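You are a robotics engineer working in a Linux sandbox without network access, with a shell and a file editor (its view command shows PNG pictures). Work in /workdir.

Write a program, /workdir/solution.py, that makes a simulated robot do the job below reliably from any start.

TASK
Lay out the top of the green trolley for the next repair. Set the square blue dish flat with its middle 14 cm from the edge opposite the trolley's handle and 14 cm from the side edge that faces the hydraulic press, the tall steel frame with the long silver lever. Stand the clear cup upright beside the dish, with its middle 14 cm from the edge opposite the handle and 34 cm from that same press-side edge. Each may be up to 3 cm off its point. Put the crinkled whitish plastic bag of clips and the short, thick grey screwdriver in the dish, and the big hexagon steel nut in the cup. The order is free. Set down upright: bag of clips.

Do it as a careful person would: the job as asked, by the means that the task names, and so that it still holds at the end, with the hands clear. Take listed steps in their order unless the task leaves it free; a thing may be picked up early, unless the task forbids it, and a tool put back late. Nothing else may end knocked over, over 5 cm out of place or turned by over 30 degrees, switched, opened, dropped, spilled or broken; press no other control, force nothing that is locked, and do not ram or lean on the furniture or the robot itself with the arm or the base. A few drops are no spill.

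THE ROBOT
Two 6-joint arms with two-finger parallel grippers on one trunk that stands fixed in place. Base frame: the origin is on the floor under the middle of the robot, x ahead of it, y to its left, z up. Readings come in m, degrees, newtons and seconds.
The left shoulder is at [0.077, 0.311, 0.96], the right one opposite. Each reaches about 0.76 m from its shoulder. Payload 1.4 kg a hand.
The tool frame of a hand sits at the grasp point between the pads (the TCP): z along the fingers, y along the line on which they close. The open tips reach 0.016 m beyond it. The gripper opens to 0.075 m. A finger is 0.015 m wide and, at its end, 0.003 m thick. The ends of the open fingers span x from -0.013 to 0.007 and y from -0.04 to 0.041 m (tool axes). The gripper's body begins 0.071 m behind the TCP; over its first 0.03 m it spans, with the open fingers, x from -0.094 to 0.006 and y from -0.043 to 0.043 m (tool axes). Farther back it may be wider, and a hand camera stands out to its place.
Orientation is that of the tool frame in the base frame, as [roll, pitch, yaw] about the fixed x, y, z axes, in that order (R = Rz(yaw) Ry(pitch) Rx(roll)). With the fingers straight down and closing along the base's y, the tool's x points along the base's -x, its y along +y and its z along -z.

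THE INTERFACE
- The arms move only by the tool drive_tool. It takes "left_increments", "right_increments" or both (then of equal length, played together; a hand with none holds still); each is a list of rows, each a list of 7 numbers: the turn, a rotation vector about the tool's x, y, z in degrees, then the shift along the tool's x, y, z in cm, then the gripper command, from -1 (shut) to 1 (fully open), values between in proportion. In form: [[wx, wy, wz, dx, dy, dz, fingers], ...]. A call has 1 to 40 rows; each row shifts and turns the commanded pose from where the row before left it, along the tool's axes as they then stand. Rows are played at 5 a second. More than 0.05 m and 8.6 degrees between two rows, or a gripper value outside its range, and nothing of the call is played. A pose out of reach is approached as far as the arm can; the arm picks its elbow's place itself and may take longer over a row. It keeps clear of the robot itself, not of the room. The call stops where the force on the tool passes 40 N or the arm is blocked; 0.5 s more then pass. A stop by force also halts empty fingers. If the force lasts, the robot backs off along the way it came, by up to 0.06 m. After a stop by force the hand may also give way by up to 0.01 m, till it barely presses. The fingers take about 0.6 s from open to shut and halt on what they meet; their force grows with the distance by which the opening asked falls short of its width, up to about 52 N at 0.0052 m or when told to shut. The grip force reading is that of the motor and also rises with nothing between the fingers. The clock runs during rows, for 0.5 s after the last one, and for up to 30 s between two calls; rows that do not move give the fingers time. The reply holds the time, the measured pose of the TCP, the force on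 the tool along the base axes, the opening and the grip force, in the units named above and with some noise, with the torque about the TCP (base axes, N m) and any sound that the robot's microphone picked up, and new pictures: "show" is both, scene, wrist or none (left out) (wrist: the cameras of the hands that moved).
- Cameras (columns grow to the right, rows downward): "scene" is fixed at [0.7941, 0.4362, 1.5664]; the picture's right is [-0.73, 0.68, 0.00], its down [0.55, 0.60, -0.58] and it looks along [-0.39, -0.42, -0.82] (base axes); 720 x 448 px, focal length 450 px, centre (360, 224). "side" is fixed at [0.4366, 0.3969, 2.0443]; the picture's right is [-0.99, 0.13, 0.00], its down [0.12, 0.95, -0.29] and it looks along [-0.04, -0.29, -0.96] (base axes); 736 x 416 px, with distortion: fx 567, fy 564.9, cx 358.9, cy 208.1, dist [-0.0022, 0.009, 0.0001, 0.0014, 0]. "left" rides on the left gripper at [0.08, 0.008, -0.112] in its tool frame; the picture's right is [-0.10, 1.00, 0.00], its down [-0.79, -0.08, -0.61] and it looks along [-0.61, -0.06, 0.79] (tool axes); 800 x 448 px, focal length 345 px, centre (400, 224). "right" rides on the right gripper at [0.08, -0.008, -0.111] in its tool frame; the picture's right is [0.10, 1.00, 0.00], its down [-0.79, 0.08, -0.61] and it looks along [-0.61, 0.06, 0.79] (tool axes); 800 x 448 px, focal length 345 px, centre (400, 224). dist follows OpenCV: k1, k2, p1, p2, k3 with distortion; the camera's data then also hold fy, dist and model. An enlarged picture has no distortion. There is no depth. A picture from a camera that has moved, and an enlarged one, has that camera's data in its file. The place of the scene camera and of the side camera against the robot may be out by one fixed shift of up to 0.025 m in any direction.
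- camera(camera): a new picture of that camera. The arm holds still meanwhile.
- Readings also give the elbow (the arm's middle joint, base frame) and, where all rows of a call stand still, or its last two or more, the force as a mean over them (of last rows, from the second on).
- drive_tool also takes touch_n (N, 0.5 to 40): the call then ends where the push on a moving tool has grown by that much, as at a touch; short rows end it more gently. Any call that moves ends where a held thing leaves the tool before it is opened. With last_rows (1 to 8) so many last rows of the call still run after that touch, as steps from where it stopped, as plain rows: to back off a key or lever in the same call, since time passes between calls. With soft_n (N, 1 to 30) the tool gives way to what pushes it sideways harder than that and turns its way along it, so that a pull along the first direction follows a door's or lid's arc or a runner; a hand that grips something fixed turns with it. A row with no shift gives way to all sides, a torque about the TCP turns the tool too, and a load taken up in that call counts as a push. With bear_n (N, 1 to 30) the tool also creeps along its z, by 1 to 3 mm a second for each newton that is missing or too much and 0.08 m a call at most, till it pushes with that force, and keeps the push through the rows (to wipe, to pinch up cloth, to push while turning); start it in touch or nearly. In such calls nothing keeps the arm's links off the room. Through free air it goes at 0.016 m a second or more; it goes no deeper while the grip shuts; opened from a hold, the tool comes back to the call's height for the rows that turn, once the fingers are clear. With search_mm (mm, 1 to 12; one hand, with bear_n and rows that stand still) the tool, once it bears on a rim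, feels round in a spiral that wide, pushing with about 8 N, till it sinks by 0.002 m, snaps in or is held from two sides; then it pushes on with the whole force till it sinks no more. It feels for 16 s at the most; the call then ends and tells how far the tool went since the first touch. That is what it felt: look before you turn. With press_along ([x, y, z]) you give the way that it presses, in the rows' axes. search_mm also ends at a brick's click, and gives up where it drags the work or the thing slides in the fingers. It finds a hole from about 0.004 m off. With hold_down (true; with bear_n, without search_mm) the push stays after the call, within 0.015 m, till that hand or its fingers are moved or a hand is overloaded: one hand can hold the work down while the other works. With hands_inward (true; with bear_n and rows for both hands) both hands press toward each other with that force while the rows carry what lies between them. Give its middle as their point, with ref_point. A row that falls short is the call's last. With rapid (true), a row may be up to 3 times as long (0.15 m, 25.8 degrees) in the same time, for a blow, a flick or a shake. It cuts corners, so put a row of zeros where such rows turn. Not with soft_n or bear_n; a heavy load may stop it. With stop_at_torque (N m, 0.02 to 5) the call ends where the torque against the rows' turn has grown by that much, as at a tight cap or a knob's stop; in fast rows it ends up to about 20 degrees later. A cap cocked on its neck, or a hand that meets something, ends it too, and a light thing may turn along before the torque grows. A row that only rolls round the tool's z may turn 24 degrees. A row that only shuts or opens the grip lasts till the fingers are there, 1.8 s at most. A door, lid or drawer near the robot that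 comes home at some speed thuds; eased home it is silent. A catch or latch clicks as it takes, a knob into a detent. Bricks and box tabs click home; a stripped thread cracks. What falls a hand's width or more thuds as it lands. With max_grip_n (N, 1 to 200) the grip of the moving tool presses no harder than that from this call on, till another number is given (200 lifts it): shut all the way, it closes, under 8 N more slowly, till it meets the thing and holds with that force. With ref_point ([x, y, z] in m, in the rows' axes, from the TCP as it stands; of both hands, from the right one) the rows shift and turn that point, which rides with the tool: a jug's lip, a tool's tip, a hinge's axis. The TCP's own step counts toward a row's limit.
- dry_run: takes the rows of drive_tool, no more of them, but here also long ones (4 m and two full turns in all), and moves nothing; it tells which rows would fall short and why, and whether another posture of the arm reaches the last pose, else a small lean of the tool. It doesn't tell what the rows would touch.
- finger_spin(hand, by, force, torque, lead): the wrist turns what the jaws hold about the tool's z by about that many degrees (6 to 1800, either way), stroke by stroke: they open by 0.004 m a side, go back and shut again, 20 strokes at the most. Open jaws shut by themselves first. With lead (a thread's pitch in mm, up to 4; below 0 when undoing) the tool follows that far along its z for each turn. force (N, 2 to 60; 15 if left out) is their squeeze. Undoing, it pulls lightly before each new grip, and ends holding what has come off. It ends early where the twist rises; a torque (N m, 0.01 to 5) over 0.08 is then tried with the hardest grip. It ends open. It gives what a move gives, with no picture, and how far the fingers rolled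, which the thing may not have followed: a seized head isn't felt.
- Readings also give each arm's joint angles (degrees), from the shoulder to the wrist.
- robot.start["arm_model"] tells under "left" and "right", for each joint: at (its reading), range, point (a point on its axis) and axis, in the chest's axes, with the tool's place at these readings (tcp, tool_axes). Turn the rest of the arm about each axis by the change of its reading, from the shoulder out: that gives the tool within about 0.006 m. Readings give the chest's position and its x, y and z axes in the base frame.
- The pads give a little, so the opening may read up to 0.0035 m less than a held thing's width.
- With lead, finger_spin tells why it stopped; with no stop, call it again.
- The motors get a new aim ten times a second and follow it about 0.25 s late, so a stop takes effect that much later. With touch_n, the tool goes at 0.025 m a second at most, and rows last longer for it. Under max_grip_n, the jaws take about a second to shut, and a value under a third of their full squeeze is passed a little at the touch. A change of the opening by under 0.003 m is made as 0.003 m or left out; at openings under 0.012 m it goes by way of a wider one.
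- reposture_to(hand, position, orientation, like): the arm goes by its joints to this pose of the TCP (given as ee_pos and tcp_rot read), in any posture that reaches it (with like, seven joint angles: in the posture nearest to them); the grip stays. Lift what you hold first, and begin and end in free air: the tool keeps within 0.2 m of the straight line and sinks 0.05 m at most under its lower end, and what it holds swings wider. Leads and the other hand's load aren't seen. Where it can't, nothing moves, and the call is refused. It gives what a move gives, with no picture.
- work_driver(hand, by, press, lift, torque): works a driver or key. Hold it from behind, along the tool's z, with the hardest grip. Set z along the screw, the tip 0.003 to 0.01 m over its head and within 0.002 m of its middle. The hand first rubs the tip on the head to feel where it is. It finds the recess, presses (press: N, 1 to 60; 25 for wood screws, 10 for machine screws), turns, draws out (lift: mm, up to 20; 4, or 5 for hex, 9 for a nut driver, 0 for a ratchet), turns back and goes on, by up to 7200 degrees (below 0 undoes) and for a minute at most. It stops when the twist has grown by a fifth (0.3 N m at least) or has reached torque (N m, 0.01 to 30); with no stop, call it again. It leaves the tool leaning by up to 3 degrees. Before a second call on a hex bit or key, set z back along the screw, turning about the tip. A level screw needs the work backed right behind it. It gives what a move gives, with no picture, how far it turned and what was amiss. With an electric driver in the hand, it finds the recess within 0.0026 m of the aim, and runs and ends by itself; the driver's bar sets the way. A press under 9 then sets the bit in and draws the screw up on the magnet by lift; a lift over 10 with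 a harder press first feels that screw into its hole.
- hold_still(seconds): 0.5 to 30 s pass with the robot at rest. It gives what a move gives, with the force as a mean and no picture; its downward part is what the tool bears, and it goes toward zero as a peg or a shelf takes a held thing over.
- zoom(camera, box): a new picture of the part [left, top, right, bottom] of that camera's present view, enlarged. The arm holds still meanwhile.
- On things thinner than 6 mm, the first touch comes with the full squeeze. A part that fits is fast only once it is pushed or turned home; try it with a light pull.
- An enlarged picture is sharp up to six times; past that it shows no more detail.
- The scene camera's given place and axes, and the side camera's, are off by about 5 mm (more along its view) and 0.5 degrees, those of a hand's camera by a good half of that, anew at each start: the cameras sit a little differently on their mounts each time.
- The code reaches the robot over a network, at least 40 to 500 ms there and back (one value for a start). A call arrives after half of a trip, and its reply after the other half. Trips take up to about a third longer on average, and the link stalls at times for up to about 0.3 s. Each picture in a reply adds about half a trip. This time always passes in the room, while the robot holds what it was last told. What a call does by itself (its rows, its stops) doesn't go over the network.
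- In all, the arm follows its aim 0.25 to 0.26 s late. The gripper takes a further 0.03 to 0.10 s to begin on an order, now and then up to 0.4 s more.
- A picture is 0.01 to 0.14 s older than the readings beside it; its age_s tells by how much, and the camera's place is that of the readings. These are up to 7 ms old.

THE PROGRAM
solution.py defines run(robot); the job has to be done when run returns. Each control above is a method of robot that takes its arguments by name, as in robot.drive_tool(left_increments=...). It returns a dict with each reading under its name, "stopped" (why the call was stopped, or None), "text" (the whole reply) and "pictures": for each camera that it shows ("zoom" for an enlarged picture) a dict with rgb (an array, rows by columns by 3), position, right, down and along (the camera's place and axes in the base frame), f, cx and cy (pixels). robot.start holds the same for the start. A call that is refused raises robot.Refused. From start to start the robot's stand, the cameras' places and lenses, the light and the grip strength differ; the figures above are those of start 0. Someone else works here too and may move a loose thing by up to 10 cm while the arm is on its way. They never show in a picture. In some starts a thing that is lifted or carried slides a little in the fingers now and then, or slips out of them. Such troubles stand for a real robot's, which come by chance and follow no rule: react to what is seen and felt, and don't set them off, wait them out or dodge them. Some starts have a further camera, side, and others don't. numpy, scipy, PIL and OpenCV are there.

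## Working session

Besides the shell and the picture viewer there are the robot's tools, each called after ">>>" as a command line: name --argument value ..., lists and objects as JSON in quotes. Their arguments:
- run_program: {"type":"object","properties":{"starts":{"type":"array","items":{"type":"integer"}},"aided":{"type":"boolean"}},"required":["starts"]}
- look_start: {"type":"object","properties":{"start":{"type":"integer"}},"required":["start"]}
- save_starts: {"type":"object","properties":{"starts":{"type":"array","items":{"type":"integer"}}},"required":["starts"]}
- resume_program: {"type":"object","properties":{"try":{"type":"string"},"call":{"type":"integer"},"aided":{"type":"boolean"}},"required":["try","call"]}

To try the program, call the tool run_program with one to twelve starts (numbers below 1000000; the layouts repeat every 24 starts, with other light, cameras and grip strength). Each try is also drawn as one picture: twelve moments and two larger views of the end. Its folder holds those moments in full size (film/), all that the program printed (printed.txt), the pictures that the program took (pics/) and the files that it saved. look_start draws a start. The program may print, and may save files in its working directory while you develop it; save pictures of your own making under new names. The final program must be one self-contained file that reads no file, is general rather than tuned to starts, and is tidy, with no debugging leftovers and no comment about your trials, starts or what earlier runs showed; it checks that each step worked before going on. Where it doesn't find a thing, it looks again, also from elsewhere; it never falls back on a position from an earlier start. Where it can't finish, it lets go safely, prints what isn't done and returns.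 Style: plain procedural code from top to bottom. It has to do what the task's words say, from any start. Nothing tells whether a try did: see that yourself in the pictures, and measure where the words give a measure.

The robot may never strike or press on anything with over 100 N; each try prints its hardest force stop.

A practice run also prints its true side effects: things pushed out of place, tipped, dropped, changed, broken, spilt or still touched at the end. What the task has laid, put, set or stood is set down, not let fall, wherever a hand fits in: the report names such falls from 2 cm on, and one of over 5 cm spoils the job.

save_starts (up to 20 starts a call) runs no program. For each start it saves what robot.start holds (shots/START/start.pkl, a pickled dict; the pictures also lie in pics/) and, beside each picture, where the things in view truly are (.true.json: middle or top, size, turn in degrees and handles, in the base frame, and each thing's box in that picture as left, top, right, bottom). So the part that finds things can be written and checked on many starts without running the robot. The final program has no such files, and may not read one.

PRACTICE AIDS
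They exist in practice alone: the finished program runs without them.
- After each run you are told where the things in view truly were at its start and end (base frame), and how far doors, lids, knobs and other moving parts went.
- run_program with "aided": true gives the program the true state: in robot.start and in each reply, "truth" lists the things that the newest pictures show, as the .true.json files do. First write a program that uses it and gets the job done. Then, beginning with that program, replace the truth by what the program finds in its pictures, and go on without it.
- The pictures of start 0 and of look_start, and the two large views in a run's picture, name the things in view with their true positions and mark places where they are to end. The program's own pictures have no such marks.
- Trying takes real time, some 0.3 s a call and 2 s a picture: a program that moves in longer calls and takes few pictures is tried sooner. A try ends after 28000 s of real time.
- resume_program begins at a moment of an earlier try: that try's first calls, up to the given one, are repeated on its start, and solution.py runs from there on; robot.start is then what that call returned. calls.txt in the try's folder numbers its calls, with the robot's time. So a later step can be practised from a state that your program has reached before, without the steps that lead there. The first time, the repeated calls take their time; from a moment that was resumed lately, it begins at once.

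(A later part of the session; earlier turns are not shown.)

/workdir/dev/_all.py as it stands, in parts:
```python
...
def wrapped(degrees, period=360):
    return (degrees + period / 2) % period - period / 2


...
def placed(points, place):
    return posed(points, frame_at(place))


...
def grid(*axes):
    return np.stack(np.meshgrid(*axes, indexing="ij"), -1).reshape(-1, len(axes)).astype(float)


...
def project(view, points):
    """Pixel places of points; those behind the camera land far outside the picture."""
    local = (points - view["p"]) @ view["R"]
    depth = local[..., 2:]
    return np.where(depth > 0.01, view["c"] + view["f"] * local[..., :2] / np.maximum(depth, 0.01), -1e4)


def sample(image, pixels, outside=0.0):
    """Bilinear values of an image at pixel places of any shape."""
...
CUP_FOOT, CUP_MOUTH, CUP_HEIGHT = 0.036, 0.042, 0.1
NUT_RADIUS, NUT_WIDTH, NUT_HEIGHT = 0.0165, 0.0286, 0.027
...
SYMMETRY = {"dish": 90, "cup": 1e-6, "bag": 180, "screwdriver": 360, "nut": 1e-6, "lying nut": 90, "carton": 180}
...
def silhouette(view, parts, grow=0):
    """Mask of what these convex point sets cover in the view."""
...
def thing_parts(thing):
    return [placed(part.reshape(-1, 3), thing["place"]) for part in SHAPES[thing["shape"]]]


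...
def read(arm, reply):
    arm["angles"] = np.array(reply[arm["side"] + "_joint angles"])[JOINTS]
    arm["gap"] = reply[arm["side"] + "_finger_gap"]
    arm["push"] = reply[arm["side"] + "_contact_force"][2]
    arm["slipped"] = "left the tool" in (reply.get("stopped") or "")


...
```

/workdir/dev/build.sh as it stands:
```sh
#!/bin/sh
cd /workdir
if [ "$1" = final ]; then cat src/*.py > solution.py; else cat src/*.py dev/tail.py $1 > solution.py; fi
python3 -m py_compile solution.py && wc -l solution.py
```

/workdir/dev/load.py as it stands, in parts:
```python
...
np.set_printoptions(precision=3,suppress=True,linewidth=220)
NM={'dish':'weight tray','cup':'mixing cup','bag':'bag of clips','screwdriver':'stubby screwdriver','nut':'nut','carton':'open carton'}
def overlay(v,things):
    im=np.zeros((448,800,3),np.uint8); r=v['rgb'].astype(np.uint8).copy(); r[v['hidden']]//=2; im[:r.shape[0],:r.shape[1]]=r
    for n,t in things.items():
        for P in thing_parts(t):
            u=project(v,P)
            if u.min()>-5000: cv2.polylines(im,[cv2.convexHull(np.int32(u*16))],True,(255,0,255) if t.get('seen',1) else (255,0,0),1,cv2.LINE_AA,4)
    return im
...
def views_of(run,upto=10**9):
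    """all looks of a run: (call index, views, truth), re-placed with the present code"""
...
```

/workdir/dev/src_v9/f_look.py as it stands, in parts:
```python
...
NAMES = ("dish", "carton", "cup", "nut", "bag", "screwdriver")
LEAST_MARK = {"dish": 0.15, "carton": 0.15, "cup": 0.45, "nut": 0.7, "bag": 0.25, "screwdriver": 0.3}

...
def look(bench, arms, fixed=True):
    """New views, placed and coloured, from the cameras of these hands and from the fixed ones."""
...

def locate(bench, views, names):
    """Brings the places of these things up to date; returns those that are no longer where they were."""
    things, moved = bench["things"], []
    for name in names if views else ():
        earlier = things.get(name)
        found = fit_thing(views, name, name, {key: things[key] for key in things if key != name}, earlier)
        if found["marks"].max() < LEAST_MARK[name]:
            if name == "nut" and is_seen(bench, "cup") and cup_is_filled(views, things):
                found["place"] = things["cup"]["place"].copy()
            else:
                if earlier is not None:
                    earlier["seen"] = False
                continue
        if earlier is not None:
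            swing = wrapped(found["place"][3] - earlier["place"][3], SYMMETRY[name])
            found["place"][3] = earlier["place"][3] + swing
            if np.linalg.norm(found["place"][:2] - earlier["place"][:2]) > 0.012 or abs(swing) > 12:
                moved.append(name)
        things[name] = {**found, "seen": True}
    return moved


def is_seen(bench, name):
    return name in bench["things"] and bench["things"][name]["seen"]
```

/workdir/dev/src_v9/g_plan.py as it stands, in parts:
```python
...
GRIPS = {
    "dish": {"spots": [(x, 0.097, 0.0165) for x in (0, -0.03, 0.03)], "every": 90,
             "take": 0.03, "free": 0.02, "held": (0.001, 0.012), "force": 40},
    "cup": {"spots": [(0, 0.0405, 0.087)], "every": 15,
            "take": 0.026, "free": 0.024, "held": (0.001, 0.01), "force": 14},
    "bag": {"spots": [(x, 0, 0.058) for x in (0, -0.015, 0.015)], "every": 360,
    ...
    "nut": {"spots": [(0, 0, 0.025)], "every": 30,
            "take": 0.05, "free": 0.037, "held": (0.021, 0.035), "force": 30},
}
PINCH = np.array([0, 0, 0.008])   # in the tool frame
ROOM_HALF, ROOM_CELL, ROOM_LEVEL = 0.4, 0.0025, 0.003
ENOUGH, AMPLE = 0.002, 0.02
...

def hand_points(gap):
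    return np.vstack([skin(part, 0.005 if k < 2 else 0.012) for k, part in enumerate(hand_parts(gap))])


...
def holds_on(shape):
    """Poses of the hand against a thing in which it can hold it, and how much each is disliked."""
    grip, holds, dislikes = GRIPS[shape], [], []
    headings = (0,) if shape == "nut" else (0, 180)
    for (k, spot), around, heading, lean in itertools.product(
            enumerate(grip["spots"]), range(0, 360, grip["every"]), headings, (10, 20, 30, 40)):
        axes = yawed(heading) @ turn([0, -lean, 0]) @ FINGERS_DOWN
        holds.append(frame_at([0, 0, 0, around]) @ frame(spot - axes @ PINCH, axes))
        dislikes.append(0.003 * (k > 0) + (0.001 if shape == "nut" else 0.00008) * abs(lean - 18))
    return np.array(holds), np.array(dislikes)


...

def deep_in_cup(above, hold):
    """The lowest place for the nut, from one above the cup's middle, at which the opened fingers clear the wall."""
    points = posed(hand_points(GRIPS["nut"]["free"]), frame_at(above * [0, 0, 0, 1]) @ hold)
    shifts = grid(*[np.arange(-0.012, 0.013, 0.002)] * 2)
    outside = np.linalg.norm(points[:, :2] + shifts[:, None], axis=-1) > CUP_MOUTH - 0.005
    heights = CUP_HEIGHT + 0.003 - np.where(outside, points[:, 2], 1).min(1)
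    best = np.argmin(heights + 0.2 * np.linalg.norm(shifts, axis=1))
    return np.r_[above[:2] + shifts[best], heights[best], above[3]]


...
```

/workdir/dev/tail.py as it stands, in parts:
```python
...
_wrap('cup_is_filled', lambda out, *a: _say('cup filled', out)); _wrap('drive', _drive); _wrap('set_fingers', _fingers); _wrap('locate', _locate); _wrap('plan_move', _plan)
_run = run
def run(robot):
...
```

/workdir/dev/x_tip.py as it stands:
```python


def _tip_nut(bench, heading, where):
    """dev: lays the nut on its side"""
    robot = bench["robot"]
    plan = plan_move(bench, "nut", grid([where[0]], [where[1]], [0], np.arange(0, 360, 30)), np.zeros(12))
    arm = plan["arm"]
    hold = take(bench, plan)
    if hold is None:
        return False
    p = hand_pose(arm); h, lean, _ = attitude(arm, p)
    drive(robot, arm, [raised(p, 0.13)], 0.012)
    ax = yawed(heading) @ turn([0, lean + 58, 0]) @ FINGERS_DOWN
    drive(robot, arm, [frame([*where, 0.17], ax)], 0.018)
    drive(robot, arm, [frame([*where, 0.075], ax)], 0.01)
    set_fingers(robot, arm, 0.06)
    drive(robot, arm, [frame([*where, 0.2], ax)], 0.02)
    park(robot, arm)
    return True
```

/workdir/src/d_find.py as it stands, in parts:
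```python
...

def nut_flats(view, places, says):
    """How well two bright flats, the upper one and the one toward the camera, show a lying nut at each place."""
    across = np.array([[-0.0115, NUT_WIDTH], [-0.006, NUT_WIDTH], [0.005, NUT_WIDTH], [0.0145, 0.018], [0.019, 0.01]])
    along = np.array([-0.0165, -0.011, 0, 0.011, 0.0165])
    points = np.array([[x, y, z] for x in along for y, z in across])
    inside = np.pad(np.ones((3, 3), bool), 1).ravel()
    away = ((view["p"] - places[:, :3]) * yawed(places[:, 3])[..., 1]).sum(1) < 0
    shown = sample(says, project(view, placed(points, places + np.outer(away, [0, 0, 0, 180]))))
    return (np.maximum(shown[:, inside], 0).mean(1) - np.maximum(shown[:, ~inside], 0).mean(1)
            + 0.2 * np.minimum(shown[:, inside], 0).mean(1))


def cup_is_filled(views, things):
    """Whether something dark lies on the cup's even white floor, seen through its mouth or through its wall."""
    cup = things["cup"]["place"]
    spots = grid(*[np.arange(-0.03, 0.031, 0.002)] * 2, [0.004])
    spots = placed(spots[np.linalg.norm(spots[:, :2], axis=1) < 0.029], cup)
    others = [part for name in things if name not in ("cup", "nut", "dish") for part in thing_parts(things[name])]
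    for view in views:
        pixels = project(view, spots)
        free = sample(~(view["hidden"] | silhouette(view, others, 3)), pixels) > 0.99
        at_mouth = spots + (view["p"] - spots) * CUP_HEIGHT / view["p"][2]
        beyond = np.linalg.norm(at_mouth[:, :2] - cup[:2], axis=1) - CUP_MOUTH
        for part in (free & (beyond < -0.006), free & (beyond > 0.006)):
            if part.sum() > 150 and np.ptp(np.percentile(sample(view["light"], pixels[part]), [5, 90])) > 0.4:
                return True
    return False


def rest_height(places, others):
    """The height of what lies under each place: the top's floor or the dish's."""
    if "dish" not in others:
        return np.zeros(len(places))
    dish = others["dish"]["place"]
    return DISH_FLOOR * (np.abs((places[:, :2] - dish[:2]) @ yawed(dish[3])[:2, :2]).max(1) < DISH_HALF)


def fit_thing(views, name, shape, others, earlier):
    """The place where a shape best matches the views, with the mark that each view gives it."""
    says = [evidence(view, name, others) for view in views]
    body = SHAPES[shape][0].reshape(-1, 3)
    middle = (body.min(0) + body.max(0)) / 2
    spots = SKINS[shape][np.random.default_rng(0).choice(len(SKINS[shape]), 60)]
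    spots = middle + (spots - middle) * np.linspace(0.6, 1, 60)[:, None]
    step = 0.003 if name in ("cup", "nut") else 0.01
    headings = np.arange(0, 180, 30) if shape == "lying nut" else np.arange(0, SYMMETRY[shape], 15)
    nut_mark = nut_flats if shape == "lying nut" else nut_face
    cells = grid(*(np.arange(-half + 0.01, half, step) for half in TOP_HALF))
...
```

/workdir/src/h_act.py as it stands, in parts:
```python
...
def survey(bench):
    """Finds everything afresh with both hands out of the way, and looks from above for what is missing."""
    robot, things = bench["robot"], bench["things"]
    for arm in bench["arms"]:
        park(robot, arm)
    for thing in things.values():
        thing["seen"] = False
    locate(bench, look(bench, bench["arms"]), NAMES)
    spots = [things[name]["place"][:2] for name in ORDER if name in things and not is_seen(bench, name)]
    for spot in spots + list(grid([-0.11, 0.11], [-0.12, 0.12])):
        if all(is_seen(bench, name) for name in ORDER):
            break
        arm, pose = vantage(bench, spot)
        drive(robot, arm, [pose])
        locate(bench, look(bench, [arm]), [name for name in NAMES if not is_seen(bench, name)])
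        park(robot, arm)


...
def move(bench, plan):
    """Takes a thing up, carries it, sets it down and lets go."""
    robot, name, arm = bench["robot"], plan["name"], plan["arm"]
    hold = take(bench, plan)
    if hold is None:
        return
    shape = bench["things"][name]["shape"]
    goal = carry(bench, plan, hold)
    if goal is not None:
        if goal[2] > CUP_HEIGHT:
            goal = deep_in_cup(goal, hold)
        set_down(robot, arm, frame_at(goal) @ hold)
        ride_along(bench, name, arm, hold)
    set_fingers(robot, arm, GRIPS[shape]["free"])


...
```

```bash
cd /workdir && python3 - <<'E'
def sub(p,a,b):
    s=open(p).read(); assert s.count(a)==1,(p,a,s.count(a)); open(p,'w').write(s.replace(a,b))
p='src/d_find.py'
s=open(p).read(); a=s.index('def nut_flats('); b=s.index('def cup_is_filled(')
open(p,'w').write(s[:a]+'''def nut_flats(view, places, says):
    """How well three bright flats, the upper ones of a nut that lies on its side, show at each place."""
    across = [(-0.0195, 0.0143), (-0.013, 0.0205), (0, NUT_WIDTH), (0.013, 0.0205), (0.0195, 0.0143)]
    points = np.array([[x, y, z] for x in (-0.0165, -0.0115, 0, 0.0115, 0.0165) for y, z in across])
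    on_nut = np.pad(np.ones((3, 3), bool), 1).ravel()
    shown = sample(says, project(view, placed(points, places)))
    return np.maximum(shown, 0.2 * shown)[:, on_nut].mean(1) - np.maximum(shown, 0)[:, ~on_nut].mean(1)


'''+s[b:])
p='src/f_look.py'
sub(p,'''"nut": 0.7, "bag": 0.25, "screwdriver": 0.3}''','''"nut": 0.8, "lying nut": 0.7, "bag": 0.25, "screwdriver": 0.3}''')
s=open(p).read(); a=s.index('def locate('); b=s.index('def is_seen(')
open(p,'w').write(s[:a]+'''def locate(bench, views, names):
    """Brings the places of these things up to date; returns those that are no longer where they were."""
    things, moved = bench["things"], []
    for name in names if views else ():
        earlier = things.get(name)
        found = fit_thing(views, name, name if earlier is None else earlier["shape"], things)
        found["seen"] = found["marks"].max() >= LEAST_MARK[found["shape"]]
        if earlier is not None:
            earlier["seen"] = found["seen"]
            swing = wrapped(found["place"][3] - earlier["place"][3], SYMMETRY[found["shape"]])
            found["place"][3] = earlier["place"][3] + swing
            if found["seen"] and (np.linalg.norm(found["place"][:2] - earlier["place"][:2]) > 0.012 or abs(swing) > 12):
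                moved.append(name)
        if found["seen"]:
            things[name] = found
    return moved


def search(bench, views):
    """Looks for all that hasn't been seen; the nut may also lie on its side, or in the cup."""
    things = bench["things"]
    locate(bench, views, [name for name in NAMES if not is_seen(bench, name)])
    if views and not is_seen(bench, "nut"):
        lying = fit_thing(views, "nut", "lying nut", things)
        if lying["marks"].max() >= LEAST_MARK["lying nut"]:
            things["nut"] = {**lying, "seen": True}
        elif is_seen(bench, "cup") and cup_is_filled(views, things):
            things["nut"] = {**lying, "place": things["cup"]["place"].copy(), "seen": True}


'''+s[b:])
p='src/d_find.py'
sub(p,'''def fit_thing(views, name, shape, others, earlier):
    """The place where a shape best matches the views, with the mark that each view gives it."""
''','''def fit_thing(views, name, shape, things):
    """The place where a shape best matches the views, with the mark that each view gives it."""
    earlier, others = things.get(name), {other: things[other] for other in things if other != name}
''')
p='src/h_act.py'
sub(p,'''    for thing in things.values():
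        thing["seen"] = False
    locate(bench, look(bench, bench["arms"]), NAMES)
''','''    for name, thing in things.items():
        thing.update(shape=name, seen=False)
    search(bench, look(bench, bench["arms"]))
''')
sub(p,'''        locate(bench, look(bench, [arm]), [name for name in NAMES if not is_seen(bench, name)])
''','''        search(bench, look(bench, [arm]))
''')
sub(p,'deep_in_cup(goal, hold)','deep_in_cup(goal, hold, GRIPS[shape]["free"])')
p='src/g_plan.py'
sub(p,'''"held": (0.021, 0.035), "force": 30},
''','''"held": (0.021, 0.035), "force": 30},
    "lying nut": {"spots": [(0, 0, 0.014)], "every": 30,
                  "take": 0.054, "free": 0.046, "held": (0.021, 0.043), "force": 30},
''')
sub(p,'''def deep_in_cup(above, hold):''','''def deep_in_cup(above, hold, gap):''')
sub(p,'''hand_points(GRIPS["nut"]["free"])''','''hand_points(gap)''')
sub(p,'''    headings = (0,) if shape == "nut" else (0, 180)''','''    headings = (0,) if "nut" in shape else (0, 180)''')
sub(p,'''        dislikes.append(0.003 * (k > 0) + (0.001 if shape == "nut" else 0.00008) * abs(lean - 18))''',
'''        askew = shape == "lying nut" and around % 90 > 0
        dislikes.append(0.003 * (k > 0) + 0.01 * askew + (0.001 if "nut" in shape else 0.00008) * abs(lean - 18))''')
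E
cat > dev/t_lie4.py <<'E'
exec(open('/workdir/dev/load.py').read())
for run in sys.argv[1:]:
    L=pickle.load(open(f'/workdir/runs/{run}/log.pkl','rb')); out=[]
    for i,b,V,truth in views_of(run):
        if len(V)<4: continue
        for n,t in b['things'].items(): t.update(shape=n,seen=False)
        search(b,V); t=b['things'].get('nut')
        f=fit_thing(V,'nut','lying nut',{**b['things']})
        d=np.linalg.norm(f['place'][:2]-t['place'][:2])
        out.append('%s%s %d [%d%s]'%(t['shape'],'' if t['seen'] else '?',100*t['marks'].max(),100*f['marks'].max(),' same' if d<0.01 else ''))
    print(run,out)
E
(python3 dev/t_lie4.py 010_start18 010_start19 009_start5 009_start10 009_start13 009_start16 > dev/sim_a.txt &  python3 dev/t_lie4.py 010_start20 009_start7 009_start12 009_start15 009_start17 008_start1 > dev/sim_b.txt; wait); cat dev/sim_a.txt dev/sim_b.txt
```

```text
010_start18 ['nut 128 [55 same]', 'lying nut 94 [94 same]']
010_start19 ['nut 127 [50 same]', 'lying nut 97 [96 same]']
009_start5 ['nut 129 [54 same]', 'nut 128 [71 same]', 'nut 128 [61 same]', 'nut 129 [61 same]', 'nut 126 [73 same]', 'lying nut 24 [14]']
009_start10 ['nut 129 [69 same]', 'nut 128 [70 same]', 'nut 129 [68 same]', 'nut 129 [63 same]', 'nut 128 [69 same]', 'nut 128 [59 same]', 'nut? 128 [16]']
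009_start13 ['nut 124 [57 same]', 'nut 126 [64 same]', 'nut 125 [65 same]', 'nut 125 [62 same]', 'nut 127 [71 same]', 'nut 127 [65 same]', 'nut 127 [64 same]', 'nut 128 [64 same]', 'nut 127 [71 same]', 'lying nut 23 [19]']
009_start16 ['nut 126 [53 same]', 'nut 123 [72 same]', 'nut 123 [53 same]', 'nut 127 [53 same]', 'nut 126 [55 same]', 'nut 127 [54 same]', 'nut 127 [60 same]', 'nut? 127 [14]']
010_start20 ['nut 128 [70 same]', 'lying nut 96 [97 same]']
009_start7 ['nut 121 [70]', 'nut 121 [68]', 'nut 121 [75]', 'nut 121 [71]', 'nut 121 [70]', 'nut 121 [70]', 'nut 120 [47 same]', 'lying nut 20 [19]']
009_start12 ['nut 128 [68 same]', 'nut 128 [63 same]', 'nut 127 [63 same]', 'nut 128 [64 same]', 'nut 127 [59 same]', 'nut 127 [49 same]', 'lying nut 20 [24]']
009_start15 ['nut 124 [57 same]', 'nut 123 [60 same]', 'nut 123 [56 same]', 'nut 124 [62 same]', 'nut 127 [56 same]', 'nut 124 [63 same]', 'lying nut 17 [18]']
009_start17 ['nut 129 [62 same]', 'nut 125 [55 same]', 'nut 125 [53 same]', 'nut 127 [55 same]', 'nut 128 [54 same]', 'lying nut 18 [20]']
008_start1 ['nut 122 [65 same]', 'nut 124 [72 same]', 'nut 124 [72 same]', 'nut 124 [71 same]', 'nut 125 [66 same]', 'lying nut 19 [19]']
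```

```bash
cd /workdir && tail -12 runs/009_start10/trace.txt | sed 's/  */ /g' | cut -c1-140 | grep -v 'hand view'; grep -c 'cup filled' runs/009_start16/trace.txt; cat > dev/t_lie5.py <<'E'
exec(open('/workdir/dev/load.py').read())
for i,b,V,truth in views_of('009_start7'):
    search(b,V); f=fit_thing(V,'nut','lying nut',{**b['things']}); print(f,b['things']['nut'])
    ims=[]
    for v in V:
        im=overlay(v,{'n':f}); u=project(v,f['place'][:3]).astype(int)
        ims.append(cv2.resize(cv2.getRectSubPix(im,(160,160),tuple(map(float,u))),None,fx=2,fy=2))
    cv2.imwrite('dev/m1.png',np.hstack(ims)[...,::-1]); break
E
python3 dev/t_lie5.py
```

```text
[198] locate 3 nut?[9,1]127/4/0 
[199] drive r t330 [-0.3 -0.398 0.29 ] [0. 0. 0.] err [-0.9 0.3 -2.2] [ 1.1 -0.8 0.5] F [-2.0, 3.1, -3.5] gap 0.075 
[200] drive r t333 [-0.156 -0.139 0.22 ] [ 22. -30. -0.] err [-3.1 4.3 3.5] [ 1.2 -0.4 -0.3] F [-3.3, -2.2, -1.3] gap 0.075 
[203] cup filled False
[203] locate 3 nut?[9,1]127/4/0 
[204] drive r t338 [-0.3 -0.398 0.29 ] [0. 0. 0.] err [-1. -0.2 -1.8] [ 1.2 -0.7 0.3] F [-2.9, 2.7, -3.8] gap 0.075 
[205] drive l t342 [-0.155 0.142 0.22 ] [-26. -30. -0.] err [ 0.8 1.1 -2.2] [ 0.2 0.2 -0.1] F [-3.2, 2.4, -1.2] gap 0.075 
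[208] cup filled True
[208] locate 3 nut[0,-5]15/0/30 
[209] drive l t347 [-0.3 0.362 0.29 ] [0. 0. 0.] err [ 0. -1.1 -0.1] [ 0.2 0.1 -0.1] F [-3.2, -1.0, -2.5] gap 0.075 
5
{'shape': 'lying nut', 'place': array([ -0.178,  -0.142,   0.   , 168.795]), 'marks': array([0.221, 0.397, 0.547, 0.709])} {'shape': 'nut', 'place': array([-0.174, -0.133,  0.   ,  0.   ]), 'marks': array([0.633, 1.216, 1.217, 1.179]), 'seen': np.True_}
```

View /workdir/dev/m1.png

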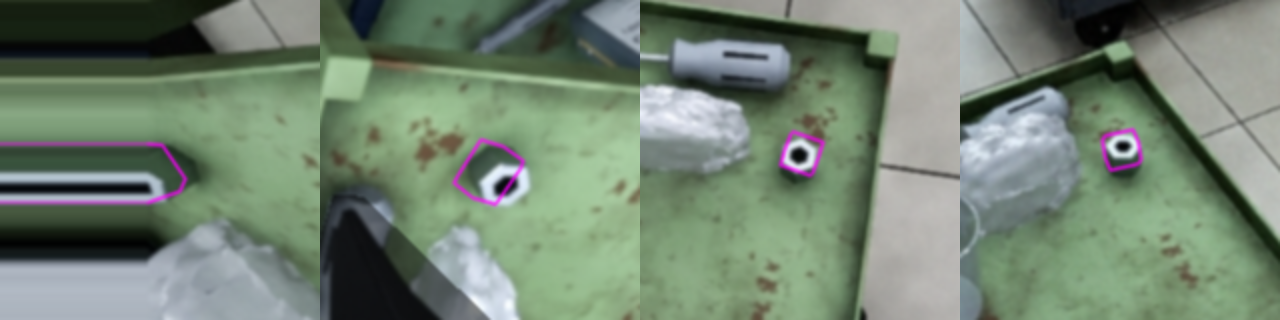

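```bash
cd /workdir && cat > dev/t_cup2.py <<'E'
exec(open('/workdir/dev/load.py').read())
import os
# views of the last surveys (nut in cup) and of earlier ones (cup empty)
S=[]
for run in sys.argv[2:]:
    L=pickle.load(open(f'/workdir/runs/{run}/log.pkl','rb')); tr={}
    for i,b,V,truth in views_of(run):
        tr.update({t['name']:t for t in truth if 'centre' in t})
        if len(V)>=4 or not b['things']:
            for n,t in b['things'].items(): t.update(seen=False)
            locate(b,V,("dish","carton","cup","bag","screwdriver"))
        filled=np.linalg.norm(np.subtract(tr['nut']['centre'],tr['mixing cup']['centre']))<0.045
        if len(V)>=4 or (filled and len(V)==3):
            cup=b['things']['cup']['place']
            others=[part for name in b['things'] if name not in ("cup", "nut", "dish") for part in thing_parts(b['things'][name])]
            for k,v in enumerate(V):
                g=grid(*[np.arange(-0.045,0.0451,0.001)]*2,[0.004]); px=project(v,placed(g,cup))
                free=sample(~(v['hidden']|silhouette(v,others,3)),px)
                rgb=np.stack([sample(v['rgb'][...,c],px) for c in range(3)],-1)
                S.append(dict(run=run,i=i,k=k,n=len(V),filled=filled,p=v['p']-cup[:3],free=free.reshape(91,91),rgb=rgb.reshape(91,91,3),paint=v['paint']))
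pickle.dump(S,open(sys.argv[1],'wb'))
E
(python3 dev/t_cup2.py dev/cupa.pkl 009_start10 009_start16 009_start5 009_start13 008_start2 008_start3 & python3 dev/t_cup2.py dev/cupb.pkl 009_start7 009_start12 009_start15 009_start17 008_start1; wait); python3 - <<'E'
import pickle,numpy as np,cv2
S=pickle.load(open('dev/cupa.pkl','rb'))+pickle.load(open('dev/cupb.pkl','rb'))
ims=[]
for s in S:
    if s['filled'] and s['free'][20:70,20:70].mean()>0.3:
        im=(s['rgb']*(0.4+0.6*s['free'][...,None])).astype(np.uint8)[...,::-1].copy(); cv2.circle(im,(45,45),29,(255,0,255),1); cv2.putText(im,s['run'][9:]+'/%d'%s['k'],(1,10),0,0.35,(0,0,255)); ims.append(im)
n=15; print(len(ims)); ims+=[ims[0]*0]*(-len(ims)%n)
cv2.imwrite('dev/m1.png',np.vstack([np.hstack(ims[i:i+n]) for i in range(0,len(ims),n)]))
E
```

```text
58
```

View /workdir/dev/m1.png

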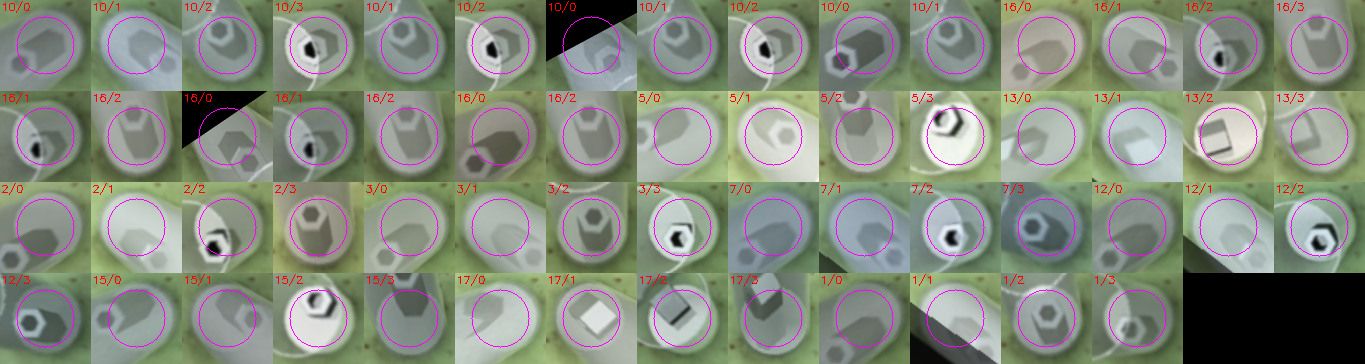

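```bash
cd /workdir && cat > dev/t_cup3.py <<'E'
exec(open('/workdir/dev/load.py').read())
S=pickle.load(open('dev/cupa.pkl','rb'))+pickle.load(open('dev/cupb.pkl','rb'))
g=grid(*[np.arange(-0.045,0.0451,0.001)]*2,[0.004]).reshape(91,91,3)
R=[]
for s in S:
    light=np.log(s['rgb'][...,1]+6).astype(np.float32)
    at=g+(s['p']-g)*CUP_HEIGHT/s['p'][2]; beyond=np.linalg.norm(at[...,:2],axis=-1)-CUP_MOUTH
    ok=(s['free']>0.99)&(np.linalg.norm(g[...,:2],axis=-1)<0.029)&(np.abs(beyond)>0.005)
    ok=cv2.erode(np.uint8(ok),np.ones((5,5)))>0
    if ok.sum()<700: continue
    b=cv2.GaussianBlur(light,(0,0),1.0); gx,gy=np.gradient(b); m=np.hypot(gx,gy)
    R.append((s['filled'],np.percentile(m[ok],92),np.median(m[ok]),s,ok))
F=np.array([r[1] for r in R if r[0]]); E=np.array([r[1] for r in R if not r[0]])
print(len(F),np.sort(F).round(3)); print(len(E),np.percentile(E,[50,80,90,95]),np.sort(E)[-25:].round(3))
ims=[]
for f,a,b,s,ok in sorted([r for r in R if not r[0]],key=lambda r:-r[1])[:30]:
    im=(s['rgb']*(0.7+0.3*ok[...,None])).astype(np.uint8)[...,::-1].copy(); cv2.putText(im,s['run'][9:]+'/%d %d'%(s['k'],a*1000),(1,10),0,0.35,(0,0,255)); ims.append(im)
cv2.imwrite('dev/m1.png',np.vstack([np.hstack(ims[i:i+15]) for i in (0,15)]))
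E
python3 dev/t_cup3.py
```

```text
58 [0.018 0.023 0.024 0.025 0.031 0.033 0.034 0.035 0.037 0.037 0.037 0.038 0.04  0.04  0.041 0.042 0.043 0.044 0.044 0.045 0.046 0.049 0.052 0.054 0.055 0.057 0.058 0.058 0.059 0.061 0.061 0.064 0.066 0.069 0.069 0.071
 0.073 0.073 0.075 0.076 0.077 0.081 0.086 0.093 0.095 0.102 0.102 0.104 0.104 0.108 0.14  0.201 0.212 0.232 0.25  0.275 0.334 0.378]
218 [0.007 0.01  0.011 0.011] [0.01  0.011 0.011 0.011 0.011 0.011 0.011 0.011 0.011 0.011 0.011 0.011 0.011 0.011 0.011 0.011 0.012 0.012 0.012 0.012 0.012 0.013 0.013 0.015 0.015]
```

View /workdir/dev/m1.png

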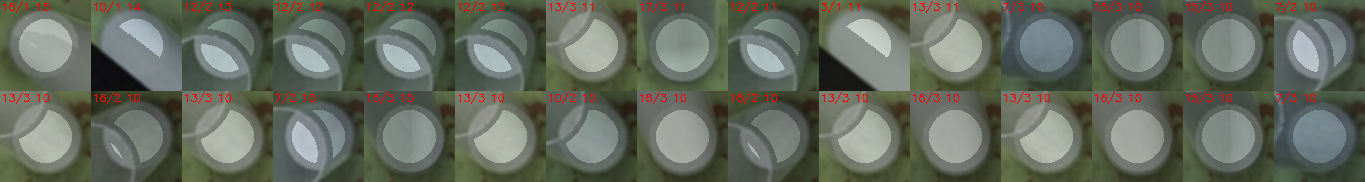

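```bash
cd /workdir && python3 - <<'E'
p='src/d_find.py'
s=open(p).read(); a=s.index('def cup_is_filled('); b=s.index('def rest_height(')
open(p,'w').write(s[:a]+'''def cup_is_filled(views, things):
    """Whether most views show sharp edges on the cup's even floor, through its mouth or through its wall."""
    cup = things["cup"]["place"][:3]
    spots = cup + grid(*[np.linspace(-0.035, 0.035, 71)] * 2, [0.004]).reshape(71, 71, 3)
    others = [part for name in things if name not in ("cup", "nut", "dish") for part in thing_parts(things[name])]
    edges = []
    for view in views:
        pixels = project(view, spots)
        at_mouth = spots + (view["p"] - spots) * CUP_HEIGHT / view["p"][2]
        on_floor, in_mouth = (np.linalg.norm((points - cup)[..., :2], axis=-1) for points in (spots, at_mouth))
        free = sample(~(view["hidden"] | silhouette(view, others, 3)), pixels) > 0.99
        free = cv2.erode(np.uint8(free & (on_floor < 0.029) & (np.abs(in_mouth - CUP_MOUTH) > 0.005)), np.ones((5, 5)))
        if free.sum() > 700:
            slope = np.hypot(*np.gradient(cv2.GaussianBlur(sample(view["light"], pixels), (0, 0), 1)))
            edges.append(np.percentile(slope[free > 0], 92))
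    return len(edges) > 0 and np.median(edges) > 0.025


'''+s[b:])
E
cat > dev/x_tip2.py <<'E'
def _run(robot, _survey=survey, state={}):
    global survey
    def first(bench):
        _survey(bench)
        if not state:
            state['x'] = 1
            r = np.random.default_rng(int(abs(robot.start['left_contact_force'][0]) * 1000 + abs(robot.start['left_ee_pos'][0]) * 1e5))
            _tip_nut(bench, r.uniform(-20, 50), (r.uniform(-0.19, -0.15), r.uniform(-0.08, -0.03)))
            _survey(bench)
    survey = first
    _run0(robot)
E
sed -i 's/^_run = run$/_run = _run0 = run/' dev/tail.py; sh dev/build.sh "dev/x_tip.py dev/x_tip2.py"
```

```text
1468 solution.py
```

>>> run_program --starts '[23,24,25,26]' --aided true

```text
start 23: the program ran to its end; ended at 437 s after 261 calls; force stops 0; side effects: none; picture: runs/011_start23/film.png
truly, at the start (base frame, m): weight tray middle [0.6, 0.12, 0.737], turned 0.0 degrees; tool trolley top tray top [0.515, -0.015, 0.725], turned 0.0 degrees; bag of clips middle [0.449, -0.151, 0.778], turned 90.0 degrees; weight tray top [0.6, 0.12, 0.728], turned 0.0 degrees; mixing cup middle [0.55, -0.08, 0.775], turned 0.0 degrees; nut middle [0.34, -0.15, 0.738], turned 0.0 degrees; stubby screwdriver middle [0.432, -0.228, 0.743], turned 4.0 degrees; hydraulic press pump lever middle [0.656, 0.302, 0.87], turned to -0.0 degrees (shut 0.0, open 20.0); open carton middle [0.645, -0.225, 0.792], turned 2.0 degrees
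truly, at the end (base frame, m): weight tray middle [0.411, 0.11, 0.737], turned 0.0 degrees; tool trolley top tray top [0.515, -0.015, 0.725], turned 0.0 degrees; bag of clips middle [0.411, 0.164, 0.782], turned 88.0 degrees; weight tray top [0.411, 0.11, 0.728], turned 0.0 degrees; mixing cup middle [0.409, -0.089, 0.775], turned -2.0 degrees; nut middle [0.406, -0.084, 0.742], turned -65.0 degrees; stubby screwdriver middle [0.41, 0.068, 0.747], turned 0.0 degrees; hydraulic press pump lever middle [0.656, 0.302, 0.87], turned to -0.0 degrees (shut 0.0, open 20.0)
truly, parts that move: hydraulic press pump lever turns from 0 (shut) to 20 (open) degrees: -0 at the start, -0 to -0 on the way, -0 at the end; hydraulic press release knob turns from 0 (shut) to 90 (open) degrees: 0 at the start, 0 to 0 on the way, 0 at the end
calls 262 real 763

start 24: the program ran to its end; ended at 373 s after 235 calls; force stops 0; side effects: none; picture: runs/011_start24/film.png
truly, at the start (base frame, m): weight tray middle [0.6, 0.17, 0.737], turned 0.0 degrees; tool trolley top tray top [0.515, 0.035, 0.725], turned 0.0 degrees; bag of clips middle [0.449, -0.101, 0.778], turned 90.0 degrees; weight tray top [0.6, 0.17, 0.728], turned 0.0 degrees; mixing cup middle [0.55, -0.03, 0.775], turned 0.0 degrees; nut middle [0.34, -0.1, 0.738], turned 0.0 degrees; stubby screwdriver middle [0.432, -0.178, 0.743], turned 4.0 degrees; hydraulic press pump lever middle [0.656, 0.352, 0.87], turned to -0.0 degrees (shut 0.0, open 20.0)
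truly, at the end (base frame, m): weight tray middle [0.412, 0.16, 0.737], turned 0.0 degrees; tool trolley top tray top [0.515, 0.035, 0.725], turned 0.0 degrees; bag of clips middle [0.418, 0.213, 0.782], turned 87.0 degrees; weight tray top [0.412, 0.16, 0.728], turned 0.0 degrees; mixing cup middle [0.406, -0.032, 0.775], turned 4.0 degrees; nut middle [0.411, -0.019, 0.742], turned -109.0 degrees; stubby screwdriver middle [0.413, 0.119, 0.747], turned 0.0 degrees; hydraulic press pump lever middle [0.656, 0.352, 0.87], turned to -0.0 degrees (shut 0.0, open 20.0)
truly, parts that move: hydraulic press pump lever turns from 0 (shut) to 20 (open) degrees: -0 at the start, -0 to -0 on the way, -0 at the end; hydraulic press release knob turns from 0 (shut) to 90 (open) degrees: 0 at the start, 0 to 0 on the way, 0 at the end
calls 236 real 694

start 25: the program ran to its end; ended at 295 s after 191 calls; force stops 0; side effects: none; picture: runs/011_start25/film.png
truly, at the start (base frame, m): weight tray middle [0.65, 0.12, 0.737], turned 0.0 degrees; tool trolley top tray top [0.565, -0.015, 0.725], turned 0.0 degrees; bag of clips middle [0.499, -0.151, 0.778], turned 90.0 degrees; weight tray top [0.65, 0.12, 0.728], turned 0.0 degrees; mixing cup middle [0.6, -0.08, 0.775], turned 0.0 degrees; nut middle [0.39, -0.15, 0.738], turned 0.0 degrees; stubby screwdriver middle [0.482, -0.228, 0.743], turned 4.0 degrees
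truly, at the end (base frame, m): weight tray middle [0.449, 0.113, 0.737], turned 1.0 degrees; tool trolley top tray top [0.565, -0.015, 0.725], turned 0.0 degrees; bag of clips middle [0.446, 0.161, 0.782], turned 88.0 degrees; weight tray top [0.449, 0.113, 0.728], turned 1.0 degrees; mixing cup middle [0.461, -0.09, 0.775], turned 1.0 degrees; nut middle [0.468, -0.089, 0.742], turned 2.0 degrees; stubby screwdriver middle [0.448, 0.062, 0.747], turned 1.0 degrees
truly, parts that move: hydraulic press pump lever turns from 0 (shut) to 20 (open) degrees: -0 at the start, -0 to -0 on the way, -0 at the end; hydraulic press release knob turns from 0 (shut) to 90 (open) degrees: 0 at the start, 0 to 0 on the way, 0 at the end
calls 192 real 538

start 26: the program ran to its end; ended at 815 s after 479 calls; force stops 0; side effects: none; picture: runs/011_start26/film.png
truly, at the start (base frame, m): weight tray middle [0.6, 0.12, 0.737], turned 0.0 degrees; tool trolley top tray top [0.515, -0.015, 0.725], turned 0.0 degrees; bag of clips middle [0.449, -0.151, 0.778], turned 90.0 degrees; weight tray top [0.6, 0.12, 0.728], turned 0.0 degrees; mixing cup middle [0.55, -0.08, 0.775], turned 0.0 degrees; nut middle [0.34, -0.15, 0.738], turned 0.0 degrees; stubby screwdriver middle [0.432, -0.228, 0.743], turned 4.0 degrees; hydraulic press pump lever middle [0.656, 0.302, 0.87], turned to -0.0 degrees (shut 0.0, open 20.0); open carton middle [0.645, -0.225, 0.792], turned 2.0 degrees; worn brake pad middle [0.645, -0.229, 0.751], turned 2.0 degrees
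truly, at the end (base frame, m): weight tray middle [0.409, 0.114, 0.737], turned 0.0 degrees; tool trolley top tray top [0.515, -0.015, 0.725], turned 0.0 degrees; bag of clips middle [0.409, 0.167, 0.782], turned 87.0 degrees; weight tray top [0.409, 0.114, 0.728], turned 0.0 degrees; mixing cup middle [0.406, -0.09, 0.775], turned -4.0 degrees; nut middle [0.344, -0.084, 0.739], turned -45.0 degrees; stubby screwdriver middle [0.407, 0.069, 0.747], turned 0.0 degrees; hydraulic press pump lever middle [0.656, 0.302, 0.87], turned to -0.0 degrees (shut 0.0, open 20.0)
truly, parts that move: hydraulic press pump lever turns from 0 (shut) to 20 (open) degrees: -0 at the start, -0 to -0 on the way, -0 at the end; hydraulic press release knob turns from 0 (shut) to 90 (open) degrees: 0 at the start, 0 to 0 on the way, 0 at the end
Not done: the nut isn't in its place.
calls 480 real 1424
```

```bash
cd /workdir; for s in 23 24 25; do echo "== $s"; grep -E 'PLAN nut|!!|MOVED|truth nut.*tilt 90|fingers 0 .*30' runs/011_start$s/trace.txt | sed 's/  */ /g; s/locate.*MOVED/MOVED/' | cut -c1-130; done; echo == 26; grep -E 'PLAN|!!|MOVED|truth nut|fingers 0 ' runs/011_start26/trace.txt | sed 's/  */ /g; s/locate.*MOVED/MOVED/' | cut -c1-110 | uniq -f1 | head -60
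```

```text
== 23
[8] PLAN nut [-0.175 -0.135 0. 0. ] left pick [-0.178 -0.135 0.033] [ 0. -20.] put [-0.189 -0.068 0.033] [ 0. -20.] via [-0.203 -0
[21] fingers 0 {'max_grip_n': 30} -> 0.028 26.8 [-0.178 -0.135 0.035]
[33] MOVED ['nut']
[164] PLAN nut [-0.224 -0.053 0. 0. ] right pick [-0.226 -0.053 0.033] [ 0. -20.] put [-0.109 -0.074 0.153] [ 0. -20.] via [-0.168
[183] PLAN nut [-0.223 -0.053 0. 0. ] left pick [-0.226 -0.053 0.033] [ 0. -20.] put [-0.109 -0.073 0.153] [-30. -20.] via [-0.167
[202] PLAN nut [-0.224 -0.053 0. 0. ] right pick [-0.224 -0.055 0.033] [ 90. -20.] put [-0.106 -0.077 0.153] [ 90. -20.] via [-0.1
[215] fingers 0 {'max_grip_n': 30} -> 0.0325 26.4 [-0.227 -0.059 0.032]
[224] PLAN nut [-0.22 -0.052 0. 0.063] right pick [-0.22 -0.055 0.033] [ 90. -20.] put [-0.106 -0.077 0.153] [ 90. -20.] via [-0.1
[240] fingers 0 {'max_grip_n': 30} -> 0.028 25.9 [-0.226 -0.057 0.038]
== 24
[8] PLAN nut [-0.176 -0.133 0. 0. ] left pick [-0.178 -0.133 0.033] [ 0. -20.] put [-0.182 -0.065 0.033] [ 0. -20.] via [-0.2 -0.1
[22] fingers 0 {'max_grip_n': 30} -> 0.0281 30.6 [-0.178 -0.133 0.033]
[29] truth nut [-0.187 -0.056 0.014] yaw -53.0 tilt 90 foot -0.007
[162] PLAN nut [-0.187 -0.055 0. 33.335] left pick [-0.192 -0.055 0.02 ] [ 3. -40.] put [-0.111 -0.071 0.14 ] [ -0. -40.] via [-0.
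[181] PLAN nut [-0.187 -0.055 0. 33.199] right pick [-0.192 -0.055 0.02 ] [ 3. -40.] put [-0.111 -0.071 0.14 ] [ -0. -40.] via [-0
[200] PLAN nut [-0.187 -0.055 0. 34.699] left pick [-0.192 -0.053 0.02 ] [-25. -40.] put [-0.11 -0.069 0.14 ] [-30. -40.] via [-0.
[214] fingers 0 {'max_grip_n': 30} -> 0.0266 30.2 [-0.193 -0.056 0.02 ]
== 25
[8] PLAN nut [-0.175 -0.133 0. 0. ] right pick [-0.178 -0.133 0.033] [ 0. -20.] put [-0.187 -0.05 0.033] [ 0. -20.] via [-0.202 -0
[16] MOVED ['nut']
[122] PLAN nut [-0.121 -0.084 0. 0. ] right pick [-0.126 -0.084 0.031] [ 0. -40.] put [ 0.03 -0.064 0.151] [ 0. -40.] via [-0.048 
[135] fingers 0 {'max_grip_n': 30} -> 0.0282 30.6 [-0.125 -0.083 0.031]
== 26
[8] PLAN nut [-0.175 -0.135 0. 0. ] left pick [-0.178 -0.135 0.033] [ 0. -20.] put [-0.166 -0.072 0.033] [-30.
[21] fingers 0 {'max_grip_n': 30} -> 0.0281 28.7 [-0.178 -0.134 0.033]
[28] truth nut [-0.171 -0.069 0.014] yaw -45.0 tilt 90 foot -0.007
[31] PLAN dish [ 0.086 0.136 0. -0.155] left pick [-0.011 0.138 0.024] [-90. -10.] put [-0.202 0.127 0.024] [-
[44] fingers 0 {'max_grip_n': 40} -> 0.0029 35.8 [-0.012 0.136 0.026]
[46] !! drive_tool stopped in row 3 (left hand): the held thing left the tool; the commanded pose is now the m
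[54] PLAN dish [ 0.083 0.137 0. -0.266] left pick [-0.014 0.139 0.024] [-90. -10.] put [-0.202 0.127 0.024] [-
[67] fingers 0 {'max_grip_n': 40} -> 0.0029 35.9 [-0.016 0.136 0.023]
[71] !! drive_tool stopped in row 7 (left hand): the held thing left the tool; the commanded pose is now the m
[79] MOVED ['dish']
[79] PLAN dish [ 0.024 0.132 0. -0.23 ] left pick [-0.073 0.134 0.024] [-90. -10.] put [-0.202 0.127 0.024] [-
[87] MOVED ['dish']
[94] PLAN dish [-0.034 0.147 0. -0.089] left pick [-0.037 0.05 0.024] [ -0. -20.] put [-0.108 0.028 0.024] [ -
[108] fingers 0 {'max_grip_n': 40} -> 0.0029 35.1 [-0.037 0.051 0.021]
[128] PLAN bag [-0.067 -0.134 0. 2.248] right pick [-0.072 -0.134 0.064] [ 2. -40.] put [-0.111 0.18 0.067] [ 
[141] fingers 0 {'max_grip_n': 14} -> 0.0484 14.8 [-0.07 -0.134 0.064]
[159] PLAN screwdriver [-0.083 -0.213 0. 3.556] right pick [-0.103 -0.214 0.023] [ 4. -20.] put [-0.126 0.086 
[172] fingers 0 {'max_grip_n': 25} -> 0.0412 23.1 [-0.101 -0.213 0.023]
[191] PLAN cup [ 0.035 -0.065 0. 0. ] right pick [ 0.012 -0.031 0.095] [ 30. -20.] put [-0.128 -0.041 0.095] [
[205] fingers 0 {'max_grip_n': 14} -> 0.0046 12.3 [ 0.01 -0.031 0.092]
[224] PLAN nut [-0.171 -0.069 0. 42.065] left pick [-0.176 -0.067 0.02 ] [-18. -40.] put [-0.113 -0.072 0.14 ]
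[239] PLAN nut [-0.171 -0.069 0. 41.709] right pick [-0.176 -0.067 0.02 ] [-18. -40.] put [-0.113 -0.072 0.14 
[254] PLAN nut [-0.171 -0.069 0. 41.581] left pick [-0.176 -0.067 0.02 ] [-18. -40.] put [-0.113 -0.072 0.14 ]
[269] PLAN nut [-0.171 -0.068 0. 43.117] right pick [-0.176 -0.066 0.02 ] [-17. -40.] put [-0.113 -0.072 0.14 
[284] PLAN nut [-0.171 -0.069 0. 43.373] left pick [-0.176 -0.067 0.02 ] [-17. -40.] put [-0.113 -0.072 0.14 ]
[299] PLAN nut [-0.171 -0.069 0. 42.976] right pick [-0.176 -0.067 0.02 ] [-17. -40.] put [-0.113 -0.072 0.14 
[314] PLAN nut [-0.171 -0.069 0. 43.23 ] left pick [-0.176 -0.067 0.02 ] [-17. -40.] put [-0.113 -0.072 0.14 ]
[329] PLAN nut [-0.171 -0.069 0. 42.871] right pick [-0.176 -0.067 0.02 ] [-17. -40.] put [-0.113 -0.072 0.14 
[344] PLAN nut [-0.171 -0.069 0. 45.299] left pick [-0.176 -0.068 0.02 ] [-15. -40.] put [-0.114 -0.075 0.14 ]
[359] PLAN nut [-0.171 -0.068 0. 44.009] right pick [-0.176 -0.067 0.02 ] [-16. -40.] put [-0.113 -0.072 0.14 
[374] PLAN nut [-0.171 -0.069 0. 41.765] left pick [-0.176 -0.067 0.02 ] [-18. -40.] put [-0.113 -0.072 0.14 ]
[389] PLAN nut [-0.171 -0.069 0. 41.564] right pick [-0.176 -0.067 0.02 ] [-18. -40.] put [-0.113 -0.072 0.14 
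[404] PLAN nut [-0.171 -0.069 0. 43.636] left pick [-0.176 -0.067 0.02 ] [-16. -40.] put [-0.113 -0.072 0.14 ]
[419] PLAN nut [-0.171 -0.068 0. 43.588] right pick [-0.176 -0.067 0.02 ] [-16. -40.] put [-0.113 -0.072 0.14 
[434] PLAN nut [-0.171 -0.068 0. 43.861] left pick [-0.176 -0.066 0.02 ] [-16. -40.] put [-0.113 -0.072 0.14 ]
[449] PLAN nut [-0.171 -0.068 0. 43.665] right pick [-0.176 -0.067 0.02 ] [-16. -40.] put [-0.113 -0.072 0.14 
[464] PLAN nut [-0.171 -0.068 0. 45.884] left pick [-0.176 -0.067 0.02 ] [-14. -40.] put [-0.114 -0.075 0.14 ]
```

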